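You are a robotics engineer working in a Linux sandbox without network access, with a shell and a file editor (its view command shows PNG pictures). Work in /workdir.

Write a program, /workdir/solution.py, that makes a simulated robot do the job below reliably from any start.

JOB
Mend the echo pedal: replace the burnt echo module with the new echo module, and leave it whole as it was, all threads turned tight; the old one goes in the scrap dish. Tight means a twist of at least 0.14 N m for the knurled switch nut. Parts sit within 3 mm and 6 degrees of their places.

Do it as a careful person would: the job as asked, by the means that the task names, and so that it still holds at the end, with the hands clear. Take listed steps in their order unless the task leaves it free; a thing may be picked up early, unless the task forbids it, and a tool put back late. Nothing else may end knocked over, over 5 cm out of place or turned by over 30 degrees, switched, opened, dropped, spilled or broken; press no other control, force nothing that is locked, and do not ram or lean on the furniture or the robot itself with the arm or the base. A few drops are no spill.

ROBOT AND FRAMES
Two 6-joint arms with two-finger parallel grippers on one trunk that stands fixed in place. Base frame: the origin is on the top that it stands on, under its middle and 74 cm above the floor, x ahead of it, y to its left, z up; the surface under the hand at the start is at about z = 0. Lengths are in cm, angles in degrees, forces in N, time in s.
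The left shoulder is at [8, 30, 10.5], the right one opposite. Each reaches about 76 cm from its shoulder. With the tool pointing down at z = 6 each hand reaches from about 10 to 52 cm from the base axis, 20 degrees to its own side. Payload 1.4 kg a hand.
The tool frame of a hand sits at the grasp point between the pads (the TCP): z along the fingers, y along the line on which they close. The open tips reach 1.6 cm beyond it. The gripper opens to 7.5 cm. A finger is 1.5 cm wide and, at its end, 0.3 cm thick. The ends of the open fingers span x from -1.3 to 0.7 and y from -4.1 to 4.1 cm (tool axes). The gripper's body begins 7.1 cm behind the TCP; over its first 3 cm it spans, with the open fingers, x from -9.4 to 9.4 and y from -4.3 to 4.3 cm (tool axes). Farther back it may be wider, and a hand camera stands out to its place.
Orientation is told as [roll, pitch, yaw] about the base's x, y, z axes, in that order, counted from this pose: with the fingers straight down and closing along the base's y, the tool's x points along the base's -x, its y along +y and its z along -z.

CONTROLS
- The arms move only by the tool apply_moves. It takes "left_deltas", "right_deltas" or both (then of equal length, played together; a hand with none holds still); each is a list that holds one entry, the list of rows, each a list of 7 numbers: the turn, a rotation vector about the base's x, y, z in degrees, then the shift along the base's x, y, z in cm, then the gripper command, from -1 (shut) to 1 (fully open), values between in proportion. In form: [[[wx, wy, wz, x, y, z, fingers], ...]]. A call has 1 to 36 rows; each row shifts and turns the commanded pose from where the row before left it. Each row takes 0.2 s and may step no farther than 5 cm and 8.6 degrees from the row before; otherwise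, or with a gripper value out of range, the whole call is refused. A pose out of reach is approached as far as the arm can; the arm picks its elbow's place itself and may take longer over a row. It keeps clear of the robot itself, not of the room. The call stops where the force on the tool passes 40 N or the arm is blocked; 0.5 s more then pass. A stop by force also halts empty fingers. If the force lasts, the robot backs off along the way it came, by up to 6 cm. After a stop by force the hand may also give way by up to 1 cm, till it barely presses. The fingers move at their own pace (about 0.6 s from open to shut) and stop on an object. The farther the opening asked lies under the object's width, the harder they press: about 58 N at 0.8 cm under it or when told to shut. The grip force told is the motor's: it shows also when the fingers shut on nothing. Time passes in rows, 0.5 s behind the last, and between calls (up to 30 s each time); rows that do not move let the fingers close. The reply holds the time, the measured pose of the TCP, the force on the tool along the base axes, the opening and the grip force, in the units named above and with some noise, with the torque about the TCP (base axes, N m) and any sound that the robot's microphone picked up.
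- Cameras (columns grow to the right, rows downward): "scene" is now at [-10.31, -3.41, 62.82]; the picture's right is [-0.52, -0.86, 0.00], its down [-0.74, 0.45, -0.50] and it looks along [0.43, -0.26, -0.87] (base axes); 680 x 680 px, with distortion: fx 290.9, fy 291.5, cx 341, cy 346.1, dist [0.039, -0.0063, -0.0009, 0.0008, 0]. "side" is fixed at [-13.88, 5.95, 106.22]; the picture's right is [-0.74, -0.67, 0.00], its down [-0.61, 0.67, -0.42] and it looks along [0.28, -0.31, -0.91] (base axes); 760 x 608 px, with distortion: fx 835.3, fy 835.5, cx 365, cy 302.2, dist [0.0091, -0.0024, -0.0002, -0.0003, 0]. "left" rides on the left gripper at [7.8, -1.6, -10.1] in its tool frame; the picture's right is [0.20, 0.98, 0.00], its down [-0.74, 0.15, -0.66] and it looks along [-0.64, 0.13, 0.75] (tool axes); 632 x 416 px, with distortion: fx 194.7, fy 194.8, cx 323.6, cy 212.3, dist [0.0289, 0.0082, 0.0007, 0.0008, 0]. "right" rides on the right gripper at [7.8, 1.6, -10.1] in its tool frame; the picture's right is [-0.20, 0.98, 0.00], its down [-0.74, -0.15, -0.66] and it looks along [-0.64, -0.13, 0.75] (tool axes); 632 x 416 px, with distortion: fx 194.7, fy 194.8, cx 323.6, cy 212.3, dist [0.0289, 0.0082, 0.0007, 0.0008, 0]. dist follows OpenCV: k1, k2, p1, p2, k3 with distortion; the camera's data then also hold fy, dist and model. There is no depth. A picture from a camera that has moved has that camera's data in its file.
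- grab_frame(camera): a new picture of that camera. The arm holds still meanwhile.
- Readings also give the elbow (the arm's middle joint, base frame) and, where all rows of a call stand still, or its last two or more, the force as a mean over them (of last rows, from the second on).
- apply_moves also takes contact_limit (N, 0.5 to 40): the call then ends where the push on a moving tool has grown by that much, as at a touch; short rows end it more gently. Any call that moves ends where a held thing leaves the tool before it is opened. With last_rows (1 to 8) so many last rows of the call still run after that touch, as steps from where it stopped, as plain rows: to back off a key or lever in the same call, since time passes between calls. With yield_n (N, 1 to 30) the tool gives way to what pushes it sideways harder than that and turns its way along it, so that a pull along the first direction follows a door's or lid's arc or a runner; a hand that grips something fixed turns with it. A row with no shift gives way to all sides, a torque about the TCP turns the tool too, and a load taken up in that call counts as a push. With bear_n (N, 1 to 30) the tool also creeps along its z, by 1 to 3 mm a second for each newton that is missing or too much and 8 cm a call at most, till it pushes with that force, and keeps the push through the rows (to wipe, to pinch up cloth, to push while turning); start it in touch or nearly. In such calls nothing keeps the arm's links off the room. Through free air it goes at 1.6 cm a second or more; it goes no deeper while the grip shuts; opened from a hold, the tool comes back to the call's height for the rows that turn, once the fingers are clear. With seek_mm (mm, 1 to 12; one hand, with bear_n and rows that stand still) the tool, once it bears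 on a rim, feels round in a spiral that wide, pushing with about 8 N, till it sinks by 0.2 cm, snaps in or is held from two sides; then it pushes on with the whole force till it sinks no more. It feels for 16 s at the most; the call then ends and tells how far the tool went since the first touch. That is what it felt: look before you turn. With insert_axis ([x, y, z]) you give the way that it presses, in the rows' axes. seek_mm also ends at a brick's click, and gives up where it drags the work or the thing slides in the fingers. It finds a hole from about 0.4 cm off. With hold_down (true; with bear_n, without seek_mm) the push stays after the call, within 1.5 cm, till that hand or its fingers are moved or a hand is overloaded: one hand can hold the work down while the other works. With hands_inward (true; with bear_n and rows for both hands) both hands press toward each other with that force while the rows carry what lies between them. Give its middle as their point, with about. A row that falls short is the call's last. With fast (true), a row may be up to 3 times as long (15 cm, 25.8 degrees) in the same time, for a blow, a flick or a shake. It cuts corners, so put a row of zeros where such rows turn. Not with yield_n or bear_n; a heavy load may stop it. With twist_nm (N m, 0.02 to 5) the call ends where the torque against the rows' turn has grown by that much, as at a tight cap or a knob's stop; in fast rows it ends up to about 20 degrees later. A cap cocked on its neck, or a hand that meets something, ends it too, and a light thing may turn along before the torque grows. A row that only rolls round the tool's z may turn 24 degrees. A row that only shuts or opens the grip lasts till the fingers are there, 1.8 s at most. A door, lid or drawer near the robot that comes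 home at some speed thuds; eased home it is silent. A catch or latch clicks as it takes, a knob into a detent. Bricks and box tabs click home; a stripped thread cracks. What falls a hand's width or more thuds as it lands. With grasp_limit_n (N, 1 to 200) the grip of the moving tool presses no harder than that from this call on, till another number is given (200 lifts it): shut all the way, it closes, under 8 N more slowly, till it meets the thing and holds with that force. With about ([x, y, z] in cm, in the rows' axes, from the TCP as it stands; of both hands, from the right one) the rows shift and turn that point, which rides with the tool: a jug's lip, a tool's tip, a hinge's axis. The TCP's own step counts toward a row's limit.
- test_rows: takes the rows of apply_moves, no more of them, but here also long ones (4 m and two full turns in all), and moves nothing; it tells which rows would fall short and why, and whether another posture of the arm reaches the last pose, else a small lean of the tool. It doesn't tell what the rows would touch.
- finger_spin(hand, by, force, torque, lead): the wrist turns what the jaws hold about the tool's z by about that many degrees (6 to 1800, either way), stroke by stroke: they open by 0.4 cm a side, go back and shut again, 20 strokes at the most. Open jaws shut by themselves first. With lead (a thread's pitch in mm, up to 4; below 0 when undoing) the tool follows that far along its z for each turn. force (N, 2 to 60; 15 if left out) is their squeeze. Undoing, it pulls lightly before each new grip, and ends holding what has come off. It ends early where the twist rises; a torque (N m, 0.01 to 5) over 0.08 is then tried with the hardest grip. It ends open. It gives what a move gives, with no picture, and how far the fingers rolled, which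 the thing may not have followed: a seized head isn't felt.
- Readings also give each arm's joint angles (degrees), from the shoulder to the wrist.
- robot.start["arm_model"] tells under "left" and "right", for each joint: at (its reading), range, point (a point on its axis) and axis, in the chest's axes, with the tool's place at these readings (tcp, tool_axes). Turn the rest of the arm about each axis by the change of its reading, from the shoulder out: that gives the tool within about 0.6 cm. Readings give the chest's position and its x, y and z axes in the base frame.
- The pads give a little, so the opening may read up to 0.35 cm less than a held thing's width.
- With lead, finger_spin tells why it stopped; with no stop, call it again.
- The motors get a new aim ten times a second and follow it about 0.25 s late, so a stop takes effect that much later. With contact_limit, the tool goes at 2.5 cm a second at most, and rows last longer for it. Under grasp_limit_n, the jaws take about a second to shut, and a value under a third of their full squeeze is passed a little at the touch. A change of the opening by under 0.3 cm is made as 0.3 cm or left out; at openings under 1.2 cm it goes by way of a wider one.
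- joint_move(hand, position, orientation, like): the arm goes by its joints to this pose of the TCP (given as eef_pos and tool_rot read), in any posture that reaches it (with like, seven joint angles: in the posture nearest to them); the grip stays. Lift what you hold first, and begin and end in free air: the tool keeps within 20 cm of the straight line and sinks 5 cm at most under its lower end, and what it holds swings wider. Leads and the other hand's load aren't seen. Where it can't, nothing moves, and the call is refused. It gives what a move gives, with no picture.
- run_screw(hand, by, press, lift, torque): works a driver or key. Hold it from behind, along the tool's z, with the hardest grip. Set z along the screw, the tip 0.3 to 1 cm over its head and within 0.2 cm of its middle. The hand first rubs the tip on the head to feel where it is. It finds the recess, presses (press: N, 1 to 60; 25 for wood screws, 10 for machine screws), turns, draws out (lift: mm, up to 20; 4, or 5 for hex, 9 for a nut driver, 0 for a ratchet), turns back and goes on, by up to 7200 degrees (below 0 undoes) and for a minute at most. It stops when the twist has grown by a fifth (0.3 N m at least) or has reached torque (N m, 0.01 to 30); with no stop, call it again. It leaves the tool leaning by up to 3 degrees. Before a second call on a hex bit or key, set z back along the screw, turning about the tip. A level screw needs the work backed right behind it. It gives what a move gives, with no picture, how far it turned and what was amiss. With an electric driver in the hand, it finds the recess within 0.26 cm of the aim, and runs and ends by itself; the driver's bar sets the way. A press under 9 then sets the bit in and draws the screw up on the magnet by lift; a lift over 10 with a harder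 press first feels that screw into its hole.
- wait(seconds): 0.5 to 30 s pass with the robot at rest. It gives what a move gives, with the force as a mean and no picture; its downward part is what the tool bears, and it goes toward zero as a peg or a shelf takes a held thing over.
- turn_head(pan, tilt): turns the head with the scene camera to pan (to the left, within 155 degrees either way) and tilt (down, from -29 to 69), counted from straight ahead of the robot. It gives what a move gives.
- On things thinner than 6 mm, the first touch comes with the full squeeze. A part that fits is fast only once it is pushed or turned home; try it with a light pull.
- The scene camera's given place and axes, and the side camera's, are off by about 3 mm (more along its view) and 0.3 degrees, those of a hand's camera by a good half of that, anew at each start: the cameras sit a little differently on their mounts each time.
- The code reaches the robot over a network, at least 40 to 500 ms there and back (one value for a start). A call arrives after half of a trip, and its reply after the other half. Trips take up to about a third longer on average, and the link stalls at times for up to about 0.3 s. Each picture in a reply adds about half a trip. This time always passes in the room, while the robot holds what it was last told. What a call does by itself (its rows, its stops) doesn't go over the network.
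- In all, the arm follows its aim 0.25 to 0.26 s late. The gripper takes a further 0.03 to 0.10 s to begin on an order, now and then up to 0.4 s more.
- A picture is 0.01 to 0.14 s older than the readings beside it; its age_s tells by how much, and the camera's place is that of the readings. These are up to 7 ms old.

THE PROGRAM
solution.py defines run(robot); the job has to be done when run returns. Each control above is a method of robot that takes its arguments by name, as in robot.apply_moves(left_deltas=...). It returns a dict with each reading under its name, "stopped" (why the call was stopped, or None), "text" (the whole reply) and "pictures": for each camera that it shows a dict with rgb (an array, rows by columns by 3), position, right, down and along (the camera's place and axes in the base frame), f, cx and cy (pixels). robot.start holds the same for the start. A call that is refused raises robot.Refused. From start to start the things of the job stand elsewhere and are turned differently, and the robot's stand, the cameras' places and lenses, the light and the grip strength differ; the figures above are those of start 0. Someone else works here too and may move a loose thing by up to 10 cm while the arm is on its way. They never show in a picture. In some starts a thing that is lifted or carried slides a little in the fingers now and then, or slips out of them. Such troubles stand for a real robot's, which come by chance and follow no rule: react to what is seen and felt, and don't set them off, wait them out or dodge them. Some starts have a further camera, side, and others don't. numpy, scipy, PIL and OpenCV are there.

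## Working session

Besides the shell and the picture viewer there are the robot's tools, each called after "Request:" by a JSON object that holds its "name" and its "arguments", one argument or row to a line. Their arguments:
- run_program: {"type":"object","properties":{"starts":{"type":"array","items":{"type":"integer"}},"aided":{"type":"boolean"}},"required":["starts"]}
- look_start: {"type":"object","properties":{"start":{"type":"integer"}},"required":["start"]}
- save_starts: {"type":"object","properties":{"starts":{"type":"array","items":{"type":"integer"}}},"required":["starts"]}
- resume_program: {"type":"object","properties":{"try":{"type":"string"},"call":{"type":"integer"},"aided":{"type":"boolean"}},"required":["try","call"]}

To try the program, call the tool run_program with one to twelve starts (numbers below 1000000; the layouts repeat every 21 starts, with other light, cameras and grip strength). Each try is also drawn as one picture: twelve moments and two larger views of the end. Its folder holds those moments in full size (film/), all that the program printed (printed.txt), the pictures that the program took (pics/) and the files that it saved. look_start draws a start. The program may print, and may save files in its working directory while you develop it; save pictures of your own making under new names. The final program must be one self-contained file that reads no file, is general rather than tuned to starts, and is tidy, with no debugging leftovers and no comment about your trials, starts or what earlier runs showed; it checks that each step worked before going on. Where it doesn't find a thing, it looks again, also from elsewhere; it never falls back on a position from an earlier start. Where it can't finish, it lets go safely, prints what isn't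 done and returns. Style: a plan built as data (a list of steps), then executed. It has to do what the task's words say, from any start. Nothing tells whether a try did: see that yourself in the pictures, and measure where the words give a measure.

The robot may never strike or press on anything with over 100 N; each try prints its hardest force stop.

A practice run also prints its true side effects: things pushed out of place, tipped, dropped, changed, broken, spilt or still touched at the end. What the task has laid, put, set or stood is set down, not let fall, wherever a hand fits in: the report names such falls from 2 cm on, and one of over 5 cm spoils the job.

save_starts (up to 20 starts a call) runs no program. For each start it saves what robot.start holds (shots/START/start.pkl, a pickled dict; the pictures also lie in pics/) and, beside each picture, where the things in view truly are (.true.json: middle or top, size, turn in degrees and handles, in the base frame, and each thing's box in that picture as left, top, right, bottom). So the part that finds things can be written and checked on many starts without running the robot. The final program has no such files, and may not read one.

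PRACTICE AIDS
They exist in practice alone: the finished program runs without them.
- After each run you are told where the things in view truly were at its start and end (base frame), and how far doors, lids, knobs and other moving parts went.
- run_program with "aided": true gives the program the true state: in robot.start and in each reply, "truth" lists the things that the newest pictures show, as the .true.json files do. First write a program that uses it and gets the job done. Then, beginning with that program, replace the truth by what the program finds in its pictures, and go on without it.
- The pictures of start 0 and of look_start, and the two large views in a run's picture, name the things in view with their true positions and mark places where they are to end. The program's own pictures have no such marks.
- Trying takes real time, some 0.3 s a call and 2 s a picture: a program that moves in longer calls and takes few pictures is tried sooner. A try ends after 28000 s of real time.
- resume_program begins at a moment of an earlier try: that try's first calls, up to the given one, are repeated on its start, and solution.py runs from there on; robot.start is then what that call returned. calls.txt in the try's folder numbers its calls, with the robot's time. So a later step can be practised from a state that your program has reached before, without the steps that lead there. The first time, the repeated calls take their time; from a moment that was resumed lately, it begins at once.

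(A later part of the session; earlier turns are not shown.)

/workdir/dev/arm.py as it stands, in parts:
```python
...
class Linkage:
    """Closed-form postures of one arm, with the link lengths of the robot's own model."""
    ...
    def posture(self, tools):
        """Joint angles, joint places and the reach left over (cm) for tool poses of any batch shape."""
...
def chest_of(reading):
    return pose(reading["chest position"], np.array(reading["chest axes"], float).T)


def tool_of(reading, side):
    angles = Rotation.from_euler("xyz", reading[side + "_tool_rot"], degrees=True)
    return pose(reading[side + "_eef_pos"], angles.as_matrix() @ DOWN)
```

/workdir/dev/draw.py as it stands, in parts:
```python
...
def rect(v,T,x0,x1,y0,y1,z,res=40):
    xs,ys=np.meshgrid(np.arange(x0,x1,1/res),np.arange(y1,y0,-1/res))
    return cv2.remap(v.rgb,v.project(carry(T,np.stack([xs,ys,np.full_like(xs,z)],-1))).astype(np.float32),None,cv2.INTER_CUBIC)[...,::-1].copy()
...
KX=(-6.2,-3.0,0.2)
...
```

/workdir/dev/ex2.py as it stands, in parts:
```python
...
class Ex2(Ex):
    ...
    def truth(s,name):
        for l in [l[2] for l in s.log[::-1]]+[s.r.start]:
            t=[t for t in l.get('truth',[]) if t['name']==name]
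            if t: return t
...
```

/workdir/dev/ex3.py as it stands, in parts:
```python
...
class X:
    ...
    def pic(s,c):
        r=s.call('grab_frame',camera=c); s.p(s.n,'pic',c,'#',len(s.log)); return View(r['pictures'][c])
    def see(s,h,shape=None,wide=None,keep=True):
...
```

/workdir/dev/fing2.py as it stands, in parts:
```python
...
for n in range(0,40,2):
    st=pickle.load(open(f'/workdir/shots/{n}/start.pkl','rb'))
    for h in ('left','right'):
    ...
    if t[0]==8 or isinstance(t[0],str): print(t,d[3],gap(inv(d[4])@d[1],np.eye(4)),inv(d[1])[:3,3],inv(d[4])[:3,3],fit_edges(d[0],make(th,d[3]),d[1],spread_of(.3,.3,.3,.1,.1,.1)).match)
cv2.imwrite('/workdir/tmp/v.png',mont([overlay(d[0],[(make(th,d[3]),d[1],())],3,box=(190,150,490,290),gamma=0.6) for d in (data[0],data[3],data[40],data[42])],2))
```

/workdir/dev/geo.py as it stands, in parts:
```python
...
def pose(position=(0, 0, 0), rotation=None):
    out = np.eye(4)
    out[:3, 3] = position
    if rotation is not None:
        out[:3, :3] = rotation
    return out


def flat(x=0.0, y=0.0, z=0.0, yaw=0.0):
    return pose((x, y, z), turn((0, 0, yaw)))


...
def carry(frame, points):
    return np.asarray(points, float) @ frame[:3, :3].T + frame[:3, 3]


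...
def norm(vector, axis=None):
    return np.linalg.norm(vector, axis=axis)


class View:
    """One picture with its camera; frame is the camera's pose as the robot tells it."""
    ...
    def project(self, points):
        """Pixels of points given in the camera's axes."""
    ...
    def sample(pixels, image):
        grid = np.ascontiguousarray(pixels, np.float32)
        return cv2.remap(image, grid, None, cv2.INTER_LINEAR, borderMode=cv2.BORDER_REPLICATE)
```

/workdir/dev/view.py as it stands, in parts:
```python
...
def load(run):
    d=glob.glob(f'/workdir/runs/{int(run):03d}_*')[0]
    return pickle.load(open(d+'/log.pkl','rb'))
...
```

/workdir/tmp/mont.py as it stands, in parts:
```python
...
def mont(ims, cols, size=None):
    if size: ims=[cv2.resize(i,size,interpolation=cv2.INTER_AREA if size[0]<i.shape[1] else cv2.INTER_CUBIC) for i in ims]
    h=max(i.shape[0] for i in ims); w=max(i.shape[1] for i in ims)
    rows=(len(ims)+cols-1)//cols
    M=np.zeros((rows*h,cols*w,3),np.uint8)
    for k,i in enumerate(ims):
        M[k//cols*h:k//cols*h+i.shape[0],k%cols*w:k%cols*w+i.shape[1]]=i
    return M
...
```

```bash
cd /workdir/dev; cat > chk.py <<'E'
from ex3 import *
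import glob
for d in sorted(glob.glob('/workdir/runs/008_*')):
    st,log=pickle.load(open(d+'/log.pkl','rb'))
    for h in('left','right'):
        K=Linkage(st['arm_model'][h],chest_of(st)); prev=K.posture(tool_of(st,h))['q']; A=[];B=[]
        for n,k,r,c in log:
            if n=='apply_moves' and h+'_deltas' in k:
                q=K.posture(tool_of(r,h))['q']; qc=K.posture(pose(*c[h]))['q']; mv=np.abs(np.array(k[h+'_deltas'][0])[:,:6]).sum()>0
                (A if mv else B).append(np.r_[q-prev,qc-q]); prev=q
        A=np.array(A);B=np.array(B)
        f=lambda s:np.array([A[s*A[:,j]>1.5,6+j].mean() for j in range(6)]); g=lambda s:np.array([A[s*A[:,j]>1.5,6+j].std() for j in range(6)])
        print(d[-7:],h[0],'half',(f(1)-f(-1))/2,'mid',(f(1)+f(-1))/2,'sd',(g(1)+g(-1))/2,'| gripper row: moved',np.abs(B[:,:6]).mean(0),'sd',B[:,6:].std(0))
st,log=load(9)
for h in('left','right'):
    K=Linkage(st['arm_model'][h],chest_of(st)); prev=None
    for i,(n,k,r,c) in enumerate(log[:36]):
        if n=='apply_moves' and h+'_deltas' in k:
            q=K.posture(tool_of(r,h))['q']; qc=K.posture(c[h])['q']
            if prev is not None: print(h[0],i+1,'dcmd',qc-prev[1],'dq',q-prev[0],'lag',qc-q)
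            prev=q,qc
E
python3 chk.py 2>&1 | grep -v -i warn | grep -v ret
```

```text
start12 l half [0.24 0.25 0.03 0.13 0.18 0.27] mid [ 0.13  0.06 -0.27  0.19 -0.13  0.17] sd [0.13 0.25 0.38 0.27 0.14 0.16] | gripper row: moved [0.07 0.06 0.11 0.1  0.12 0.19] sd [0.17 0.38 0.47 0.31 0.23 0.18]
start12 r half [0.08 0.24 0.2  0.14 0.13 0.17] mid [ 0.34 -0.01  0.14 -0.14 -0.13  0.38] sd [0.35 0.35 0.49 0.26 0.21 0.41] | gripper row: moved [0.14 0.17 0.13 0.16 0.11 0.15] sd [0.28 0.48 0.56 0.39 0.13 0.36]
start27 l half [0.08 0.32 0.32 0.17 0.23 0.17] mid [-0.13  0.28 -0.33  0.03 -0.08 -0.02] sd [0.15 0.26 0.34 0.24 0.15 0.11] | gripper row: moved [0.12 0.07 0.09 0.07 0.13 0.12] sd [0.21 0.25 0.29 0.18 0.23 0.16]
start27 r half [ 0.12  0.25  0.31 -0.05  0.2   0.09] mid [-0.09  0.31 -0.57  0.33 -0.06 -0.15] sd [0.21 0.32 0.37 0.27 0.15 0.2 ] | gripper row: moved [0.07 0.08 0.24 0.12 0.1  0.1 ] sd [0.1  0.3  0.25 0.15 0.21 0.13]
start36 l half [0.18 0.23 0.12 0.13 0.09 0.24] mid [-0.11  0.09  0.03  0.02 -0.03  0.08] sd [0.12 0.25 0.26 0.26 0.16 0.18] | gripper row: moved [0.09 0.16 0.24 0.26 0.07 0.1 ] sd [0.15 0.21 0.22 0.18 0.12 0.22]
start36 r half [0.02 0.19 0.3  0.24 0.19 0.21] mid [ 0.48  0.14 -0.02 -0.08 -0.26  0.41] sd [0.25 0.14 0.16 0.13 0.21 0.25] | gripper row: moved [0.19 0.17 0.21 0.19 0.16 0.17] sd [0.32 0.17 0.28 0.19 0.14 0.3 ]
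_start8 l half [0.12 0.17 0.09 0.13 0.2  0.24] mid [ 0.06 -0.09  0.12 -0.18 -0.03  0.05] sd [0.11 0.18 0.29 0.3  0.2  0.17] | gripper row: moved [0.11 0.11 0.22 0.11 0.14 0.12] sd [0.16 0.22 0.3  0.32 0.24 0.19]
_start8 r half [0.02 0.2  0.3  0.07 0.25 0.3 ] mid [ 0.25  0.43 -0.45  0.16  0.04  0.07] sd [0.19 0.21 0.22 0.23 0.13 0.26] | gripper row: moved [0.1  0.1  0.14 0.09 0.13 0.2 ] sd [0.18 0.18 0.24 0.24 0.2  0.25]
l 3 dcmd [-54.28  21.9  -22.66  -0.44   0.32 -67.18] dq [-54.3   21.19 -22.2   -1.    -0.   -67.3 ] lag [-0.05  0.65 -0.66  0.53  0.32 -0.05]
l 5 dcmd [ -2.03  -0.02   6.96 -10.6   -1.19  -4.15] dq [-1.81  0.46  5.9  -9.48 -0.77 -3.94] lag [-0.28  0.18  0.4  -0.59 -0.09 -0.27]
l 6 dcmd [-0.23  0.15  0.3  -0.46 -0.05 -0.22] dq [-0.27 -0.08  0.4  -0.55  0.04 -0.17] lag [-0.23  0.4   0.3  -0.5  -0.19 -0.32]
l 7 dcmd [-0.01  0.17  0.04 -0.08 -0.08 -0.07] dq [-0.07  0.15 -0.05 -0.1  -0.    0.03] lag [-0.17  0.42  0.39 -0.49 -0.27 -0.41]
l 29 dcmd [ 0.09 -0.62  1.32 -1.11  0.1   0.27] dq [ 0.1  -0.16  1.49 -1.31 -0.09 -0.11] lag [-0.18 -0.04  0.22 -0.29 -0.07 -0.04]
l 30 dcmd [-0.15 -0.02  0.15 -0.2  -0.04 -0.06] dq [-0.18  0.07  0.14 -0.09 -0.07  0.01] lag [-0.15 -0.13  0.23 -0.4  -0.05 -0.11]
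l 31 dcmd [ 0.   -0.05  0.   -0.09 -0.01 -0.03] dq [ 0.03 -0.03  0.02  0.01 -0.    0.03] lag [-0.18 -0.15  0.21 -0.51 -0.05 -0.18]
l 33 dcmd [ 0.15  0.81  3.15 -3.9   0.09  0.1 ] dq [ 0.21  0.5   2.83 -3.96  0.    0.01] lag [-0.23  0.16  0.53 -0.44  0.03 -0.09]
l 34 dcmd [-0.19  0.09  0.49 -0.42  0.02 -0.1 ] dq [-0.25  0.01  0.82 -0.84  0.01 -0.15] lag [-0.17  0.24  0.19 -0.03  0.03 -0.04]
l 35 dcmd [ 0.02  0.07 -0.17  0.24  0.01  0.04] dq [ 0.09  0.08 -0.05  0.1  -0.07  0.08] lag [-0.24  0.24  0.08  0.11  0.11 -0.08]
r 9 dcmd [ 15.07   8.19   0.5  -11.85  29.65   2.59] dq [ 15.27   7.13   0.65 -11.16  29.43   2.69] lag [-0.19  0.35  0.32 -0.33  0.22 -0.1 ]
r 20 dcmd [  9.15   3.42   7.11 -14.24   0.09   8.23] dq [  8.86   3.05   7.38 -14.2    0.38   7.96] lag [ 0.09  0.71  0.04 -0.36 -0.07  0.16]
r 21 dcmd [ 0.07  0.5   0.1  -0.37 -0.04  0.11] dq [-0.03  1.15  0.07 -0.39  0.04 -0.04] lag [ 0.2   0.07  0.07 -0.34 -0.15  0.31]
r 24 dcmd [-0.19  0.67  1.38 -2.49  0.02 -0.3 ] dq [-0.03  0.15  1.48 -2.47 -0.04  0.08] lag [ 0.04  0.59 -0.03 -0.36 -0.1  -0.06]
r 25 dcmd [ 0.02  0.44  0.01 -0.33 -0.06 -0.04] dq [ 0.02  0.48  0.14 -0.74 -0.02  0.02] lag [ 0.04  0.55 -0.16  0.05 -0.14 -0.13]
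r 26 dcmd [ 0.01  0.03 -0.08  0.24 -0.05 -0.06] dq [-0.04 -0.01  0.03  0.22 -0.06 -0.05] lag [ 0.08  0.59 -0.27  0.07 -0.12 -0.14]
r 27 dcmd [0. 0. 0. 0. 0. 0.] dq [-0.89  0.91  2.07 -3.96  4.02  0.89] lag [ 0.97 -0.32 -2.34  4.03 -4.14 -1.02]
```

```bash
cd /workdir/dev; cat > chk.py <<'E'
from ex3 import *
import json
ims=[]
for n in range(21):
    st=pickle.load(open(f'/workdir/shots/{n}/start.pkl','rb')); v=View(st['pictures']['scene'])
    T=inv(v.frame)@flat(0,0,0,-90); im=rect(v,T,-65,65,-8,62,0,3); cv2.putText(im,str(n),(4,200),0,0.7,(0,255,255),2); ims.append(im)
cv2.imwrite('/workdir/tmp/v.png',mont(ims,4))
E
python3 chk.py
```

```text
(no output)
```

View /workdir/tmp/v.png

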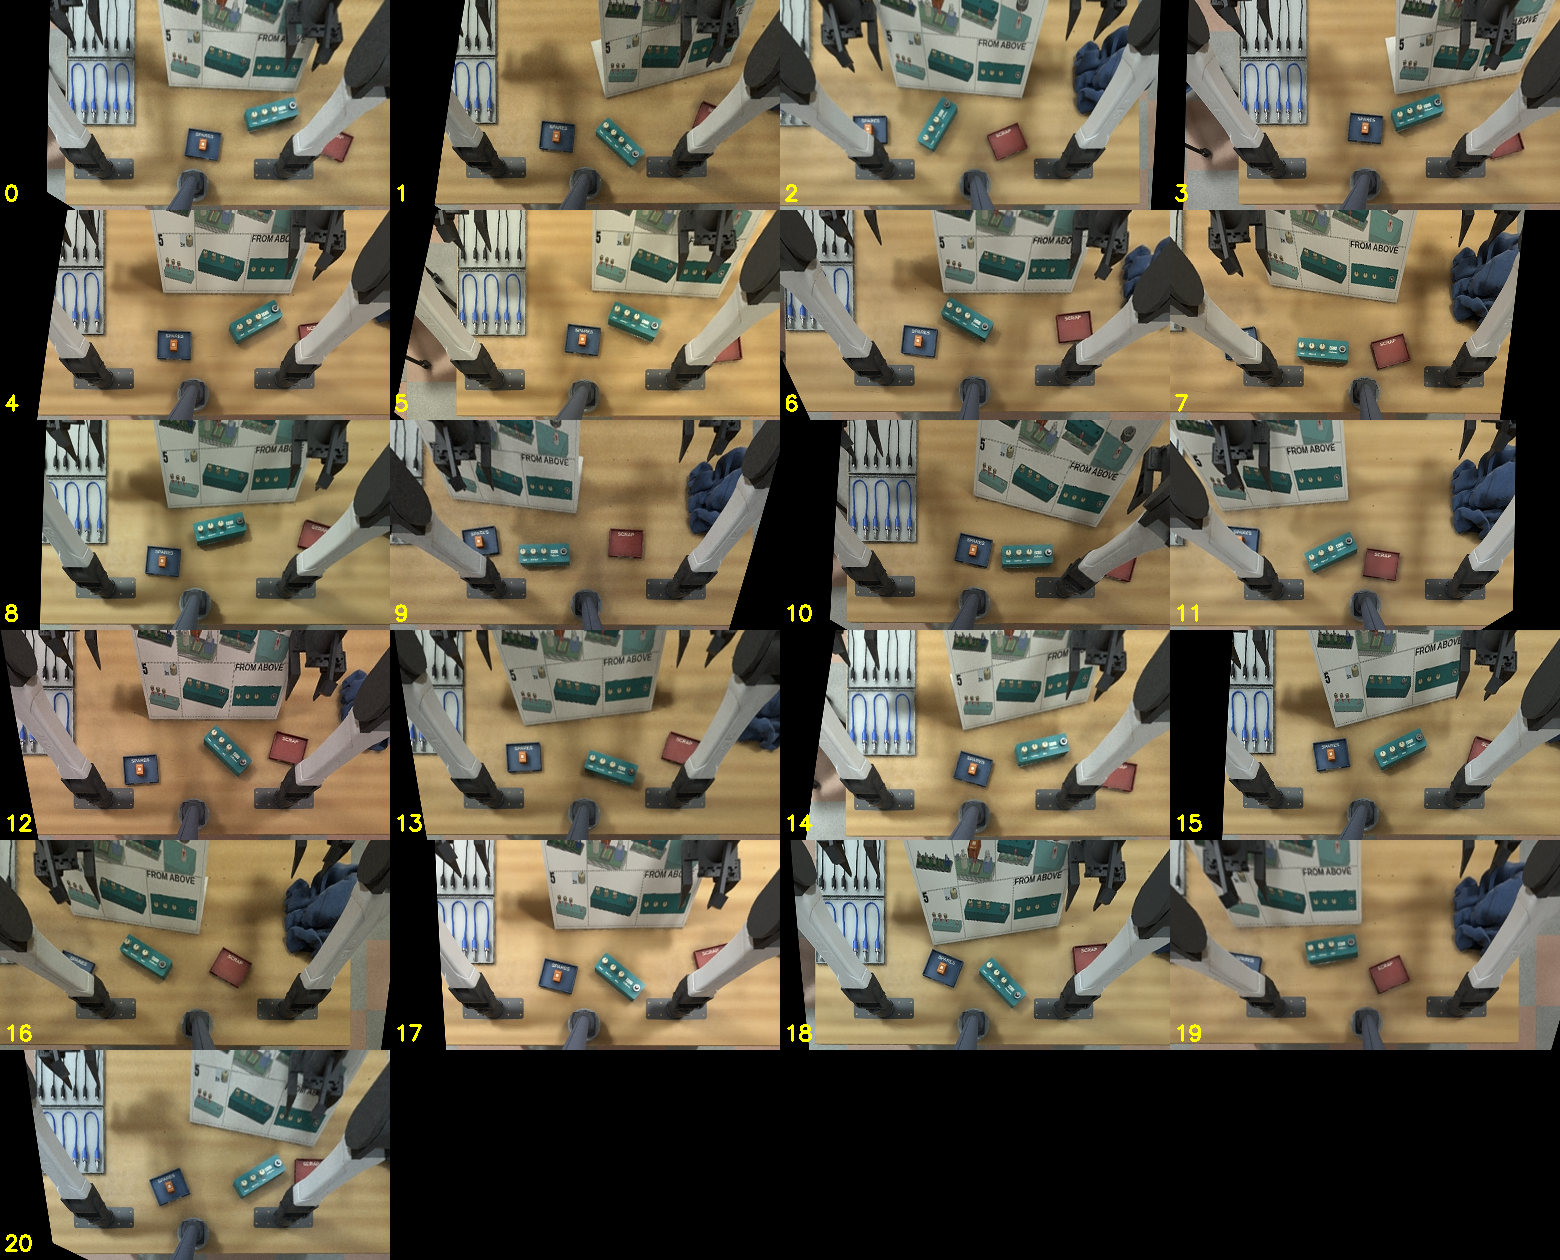

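```bash
cd /workdir/dev; cat > chk.py <<'E'
from ex3 import *
import json,glob
S={}
TR={}
for n in range(40):
    t={}
    for f in glob.glob(f'/workdir/shots/{n}/pics/*.true.json'):
        j=json.load(open(f)); j=j if isinstance(j,list) else j.get('things',j)
        for x in j: t.setdefault(x['name'],x)
    TR[n]=t
pickle.dump(TR,open('/workdir/tmp/truth.pkl','wb'))
print(TR[8]['echo pedal leaflet'] if 'echo pedal leaflet' in TR[8] else TR[8].keys(), [n for n in TR if 'echo pedal leaflet' in TR[n]])
for n in range(40):
    st=pickle.load(open(f'/workdir/shots/{n}/start.pkl','rb')); t=TR[n]
    for cam in ('scene',):
        v=View(st['pictures'][cam]); L=np.log(cv2.GaussianBlur(v.rgb.astype('f'),(0,0),1)+6); C=np.dstack([L[...,0]-L[...,1],L[...,2]-L[...,1],L[...,1]])
        at=lambda p:v.sample(v.project(carry(inv(v.frame),np.array(p,float).reshape(1,-1,3))),C)[0]
        g=at(np.array([(x,y,0) for x in range(8,30) for y in range(-30,30)])); g=g[(g[:,0]>0.05)&(g[:,1]<-0.15)]; tab=np.median(g,0)
        S.setdefault('table',[]).append(tab); k=g[norm(g[:,:2]-tab[:2],1)<0.15]; S.setdefault('tab sd',[]).append(k.std(0))
        def add(name,key,pts):
            if key in t and 'yaw' in t[key]:
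                c=t[key].get('centre',t[key].get('top')); S.setdefault(name,[]).append(np.median(at(carry(flat(c[0],c[1],0,t[key]['yaw']),pts)),0)-tab)
        add('teal','echo pedal cover',[(x,y,3.7) for x in(-7.5,2,6,7) for y in(-2.2,2.2)])
        add('knob','echo pedal cover',[(x,-0.2,5.3) for x in KX])
        add('orange','new echo module',[(x,y,2.2) for x in(-.75,.75) for y in(-.7,0,.7)])
        add('red','scrap dish',[(x,y,.4) for x in(-3,0,3) for y in(-2,0,1)])
        add('blue','spares dish',[(x,y,.4) for x in(-3,3) for y in(-2,0,1)])
for k,a in S.items(): print(k,len(a),np.percentile(a,[5,25,50,75,95],0).T.round(2).tolist())
E
python3 chk.py
```

```text
dict_keys(['echo pedal base', 'echo pedal cover', 'new echo module', 'knurled switch nut', 'pedal knob', 'scrap dish', 'patch lead', 'power plug', 'patch plug', 'patch lead tray']) [1, 2, 3, 5, 6, 7, 9, 11, 16, 19, 20, 22, 23, 24, 26, 27, 28, 30, 32, 37]
table 40 [[0.1, 0.13, 0.16, 0.17, 0.2], [-0.41, -0.38, -0.36, -0.34, -0.3], [4.84, 4.91, 5.01, 5.08, 5.17]]
tab sd 40 [[0.02, 0.02, 0.02, 0.02, 0.03], [0.03, 0.03, 0.04, 0.04, 0.05], [0.15, 0.16, 0.17, 0.18, 0.21]]
teal 40 [[-0.84, -0.8, -0.73, -0.65, -0.59], [0.32, 0.34, 0.35, 0.36, 0.37], [-0.27, -0.19, -0.13, -0.07, -0.02]]
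knob 40 [[-0.29, -0.2, -0.18, -0.16, -0.14], [0.18, 0.2, 0.21, 0.22, 0.26], [-0.06, 0.23, 0.26, 0.33, 0.38]]
orange 40 [[-0.18, 0.1, 0.17, 0.2, 0.25], [-0.11, -0.04, 0.01, 0.12, 0.31], [-0.45, -0.26, -0.15, -0.01, 0.2]]
red 38 [[-0.17, -0.15, 0.33, 0.35, 0.41], [0.27, 0.29, 0.3, 0.31, 0.33], [-0.6, -0.52, -0.44, 0.1, 0.27]]
blue 11 [[-0.36, -0.34, -0.2, -0.17, -0.16], [0.3, 0.31, 0.34, 0.53, 0.55], [-0.33, -0.2, 0.04, 0.15, 0.2]]
```

```bash
cd /workdir; ls; ls dev; wc -l dev/*.py; cat dev/geo.py dev/arm.py
```

```text
dev
pics
runs
shots
solution.py
start0
tmp
__pycache__
arm.py
cal1.py
cal2.py
chk.py
draw.py
ex.py
ex2.py
ex3.py
fing.py
fing2.py
fit0.py
geo.py
kin.py
o.sh
ped2.py
pr.sh
shapefit.py
view.py
vis.py
  104 dev/arm.py
   21 dev/cal1.py
   21 dev/cal2.py
   28 dev/chk.py
   26 dev/draw.py
   32 dev/ex.py
   32 dev/ex2.py
   75 dev/ex3.py
   21 dev/fing.py
   20 dev/fing2.py
   37 dev/fit0.py
  118 dev/geo.py
   35 dev/kin.py
   18 dev/ped2.py
   20 dev/shapefit.py
   21 dev/view.py
  210 dev/vis.py
  839 total
import cv2
import numpy as np
from scipy.spatial import ConvexHull
from scipy.spatial.transform import Rotation

# ---------------------------------------------------------------- poses (4 x 4, cm and degrees)

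DOWN = np.diag([-1.0, 1.0, -1.0])
UP = np.array([0.0, 0.0, 1.0])


def turn(vector):
    return Rotation.from_rotvec(np.asarray(vector, float), degrees=True).as_matrix()


def turn_of(matrix):
    return Rotation.from_matrix(matrix[:3, :3]).as_rotvec(degrees=True)


def pose(position=(0, 0, 0), rotation=None):
    out = np.eye(4)
    out[:3, 3] = position
    if rotation is not None:
        out[:3, :3] = rotation
    return out


def flat(x=0.0, y=0.0, z=0.0, yaw=0.0):
    return pose((x, y, z), turn((0, 0, yaw)))


def inv(frame):
    return pose(-frame[:3, :3].T @ frame[:3, 3], frame[:3, :3].T)


def carry(frame, points):
    return np.asarray(points, float) @ frame[:3, :3].T + frame[:3, 3]


def yaw_of(frame):
    return float(np.degrees(np.arctan2(frame[1, 0], frame[0, 0])))


def tilt_of(frame):
    return float(np.degrees(np.arccos(np.clip(frame[2, 2], -1, 1))))


def wrap(angle, period=360.0):
    return (angle + period / 2) % period - period / 2


def nudge(frame, step):
    """Shifts a frame by step[:3] and turns it about its origin by step[3:], in its parent's axes."""
    return pose(frame[:3, 3] + step[:3], turn(step[3:]) @ frame[:3, :3])


def gap(goal, frame):
    """The step that nudges frame onto goal."""
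    return np.r_[goal[:3, 3] - frame[:3, 3], turn_of(goal[:3, :3] @ frame[:3, :3].T)]


def norm(vector, axis=None):
    return np.linalg.norm(vector, axis=axis)


class View:
    """One picture with its camera; frame is the camera's pose as the robot tells it."""

    def __init__(self, picture):
        self.rgb = np.asarray(picture["rgb"])
        axes = np.column_stack([picture[k] for k in ("right", "down", "along")])
        self.frame = pose(picture["position"], Rotation.from_matrix(axes).as_matrix())
        self.focal = np.array([picture["f"], picture.get("fy", picture["f"])], float)
        self.centre = np.array([picture["cx"], picture["cy"]], float)
        self.dist = np.asarray(picture.get("dist", np.zeros(5)), float)
        self.size = np.array(self.rgb.shape[1::-1])
        self.image = np.sqrt(self.rgb.astype(np.float32) / 255 + 0.04)
        self.kept = {}

    def project(self, points):
        """Pixels of points given in the camera's axes."""
        z = np.maximum(points[..., 2], 0.05)
        x, y = points[..., 0] / z, points[..., 1] / z
        k1, k2, p1, p2, k3 = self.dist
        r2 = np.minimum(x * x + y * y, 5.0)
        scale = 1 + r2 * (k1 + r2 * (k2 + r2 * k3))
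        u = x * scale + 2 * p1 * x * y + p2 * (r2 + 2 * x * x)
        v = y * scale + p1 * (r2 + 2 * y * y) + 2 * p2 * x * y
        return np.stack([u, v], -1) * self.focal + self.centre

    def rays(self, pixels):
        """Directions, in the camera's axes, through pixels."""
        pixels = np.asarray(pixels, float)
        out = np.ones(pixels.shape[:-1] + (3,))
        out[..., :2] = (pixels - self.centre) / self.focal
        for _ in range(12):
            out[..., :2] += 0.7 * (pixels - self.project(out)) / self.focal
        return out

    def inside(self, pixels, margin=2):
        return np.all((pixels >= margin) & (pixels <= self.size - 1 - margin), axis=-1)

    def smooth(self, blur):
        if blur not in self.kept:
            self.kept[blur] = cv2.GaussianBlur(self.image, (0, 0), blur)
        return self.kept[blur]

    def slopes(self, blur):
        """The colour gradient's structure tensor (xx, xy, yy) at each pixel."""
        if -blur not in self.kept:
            dy, dx = np.gradient(self.smooth(blur), axis=(0, 1))
            self.kept[-blur] = np.stack([(dx * dx).sum(2), (dx * dy).sum(2), (dy * dy).sum(2)], -1)
        return self.kept[-blur]

    @staticmethod
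    def sample(pixels, image):
        grid = np.ascontiguousarray(pixels, np.float32)
        return cv2.remap(image, grid, None, cv2.INTER_LINEAR, borderMode=cv2.BORDER_REPLICATE)
from geo import *

# ---------------------------------------------------------------- the arms

FINGER_BEADS = [(-0.1, 0.15, 1.15, 0.5), (-0.4, 0.3, -0.3, 0.9), (-1.0, 0.6, -2.3, 1.4), (-0.9, 1.2, -4.7, 1.5),
                (-3.3, 0.6, -4.0, 1.3), (-5.6, 0.6, -5.4, 1.3)]
BODY_BEADS = ([(x, y, -7.6, 1.7) for x in (-7.8, -5.5, -3.2, -1.0) for y in (-2.7, 0, 2.7)]
              + [(-4.4, 0, z, 3.1) for z in (-10.5, -13.5, -16.5)])
CAMERA_BEADS = [(7.8, -10.1, 2.0), (4.8, -11.2, 1.2), (2.0, -12.0, 1.2)]
LINK_BEADS = [("motor", "cross", 2, 3.5), ("wrist", "cross", 2, 4.0), ("elbow", "wrist", 6, 4.2),
              ("shoulder", "elbow", 6, 4.5)]


def unit(vector):
    return vector / np.maximum(np.linalg.norm(vector, axis=-1, keepdims=True), 1e-9)


def dot(a, b):
    return np.sum(a * b, axis=-1)


class Linkage:
    """Closed-form postures of one arm, with the link lengths of the robot's own model."""

    def __init__(self, model, chest):
        used = [0, 1, 3, 4, 5, 6]
        points = carry(chest, np.array(model["point"])[used])
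        axes = unit(np.array(model["axis"])[used] @ chest[:3, :3].T)
        tool = chest @ pose(model["tcp"], Rotation.from_matrix(np.array(model["tool_axes"]).T).as_matrix())
        cross = points[5] + axes[5] * dot(points[4] - points[5], axes[5])
        self.base = np.r_[points[0, :2], points[1, 2]]
        self.lead = norm(points[1, :2] - points[0, :2])
        self.upper, self.fore, self.drop = norm(np.diff([*points[1:4], cross], axis=0), 1)
        self.cross = carry(inv(tool), cross)
        self.camera_y = -1.6 * np.sign(self.base[1])
        at = np.array(model["at"])[used]
        self.zero = np.zeros(6)
        self.zero[1:4] = at[1:4] - self.posture(tool)["q"][1:4]
        self.range = np.array(model["range"])[used]
        self.range[[0, 4]] -= np.array([np.mean(self.range[0]), 90.0])[:, None]

    def posture(self, tools):
        """Joint angles, joint places and the reach left over (cm) for tool poses of any batch shape."""
        x, z = tools[..., :3, 0], tools[..., :3, 2]
        cross = tools[..., :3, :3] @ self.cross + tools[..., :3, 3]
        out = unit((cross - self.base) * [1, 1, 0])
        side = np.cross(UP, out)
        down = unit(z - side * dot(z, side)[..., None])
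        ahead = np.cross(down, side)
        shoulder, wrist = self.base + self.lead * out, cross - self.drop * down
        span = norm(wrist - shoulder, -1)
        a, b = self.upper, self.fore
        lean = np.arctan2(dot(wrist - shoulder, out), (wrist - shoulder)[..., 2])
        lean = lean - np.arccos(np.clip((a * a + span ** 2 - b * b) / (2 * a * span), -1, 1))
        bend = np.arccos(np.clip((span ** 2 - a * a - b * b) / (2 * a * b), -1, 1))
        pitch = np.arctan2(dot(down, out), down[..., 2]) % (2 * np.pi) - lean - bend
        roll = np.arctan2(dot(np.cross(-ahead, x), z), dot(-ahead, x))
        q = np.degrees(np.stack([np.arctan2(out[..., 1], out[..., 0]), lean, bend, pitch,
                                 np.arcsin(np.clip(dot(z, side), -1, 1)), roll], -1)) + self.zero
        elbow = shoulder + a * (np.sin(lean)[..., None] * out + np.cos(lean)[..., None] * UP)
        return dict(q=q, shoulder=shoulder, elbow=elbow, wrist=wrist, cross=cross, ahead=ahead, side=side,
                    down=down, spare=a + b - span)

    def beads(self, tools, width):
        """The arm as spheres (x, y, z, radius); the first twelve are the fingers, tips first."""
        joints = self.posture(tools)
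        fingers = [(x, sign * (width / 2 + y), z, r) for x, y, z, r in FINGER_BEADS for sign in (1, -1)]
        own = np.array(fingers + BODY_BEADS + [(x, self.camera_y * x / 7.8, z, r) for x, z, r in CAMERA_BEADS])
        places = [own[:, :3] @ np.swapaxes(tools[..., :3, :3], -1, -2) + tools[..., None, :3, 3]]
        radii = list(own[:, 3])
        joints["motor"] = joints["cross"] + 6.3 * joints["ahead"]
        for a, b, count, radius in LINK_BEADS:
            share = np.linspace(0, 1, count, endpoint=False)[:, None]
            places.append(joints[a][..., None, :] * (1 - share) + joints[b][..., None, :] * share)
            radii += [radius] * count
        places = np.concatenate(places, -2)
        return np.concatenate([places, np.broadcast_to(np.array(radii)[:, None], places.shape[:-1] + (1,))], -1)

    def freedom(self, tools):
        """How far (about degrees) the arm is from the nearest end of a joint or of its reach."""
        joints = self.posture(tools)
        ends = np.minimum(joints["q"] - self.range[:, 0], self.range[:, 1] - joints["q"])
        return np.minimum(ends.min(-1), 6 * joints["spare"] - 3)

    def jacobian(self, tool):
        """Tool step (as for nudge) per degree of each joint."""
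        steps = np.array([nudge(tool, e) for e in 0.01 * np.eye(6)])
        return np.linalg.inv((self.posture(steps)["q"] - self.posture(tool)["q"]).T / 0.01)


def bead_gap(a, b):
    """The least gap between two sets of spheres."""
    square = (dot(a[..., :3], a[..., :3])[..., :, None] + dot(b[..., :3], b[..., :3])[..., None, :]
              - 2 * a[..., :3] @ np.swapaxes(b[..., :3], -1, -2))
    return (np.sqrt(np.maximum(square, 0)) - a[..., :, None, 3] - b[..., None, :, 3]).min((-1, -2))


def chest_of(reading):
    return pose(reading["chest position"], np.array(reading["chest axes"], float).T)


def tool_of(reading, side):
    angles = Rotation.from_euler("xyz", reading[side + "_tool_rot"], degrees=True)
    return pose(reading[side + "_eef_pos"], angles.as_matrix() @ DOWN)
```

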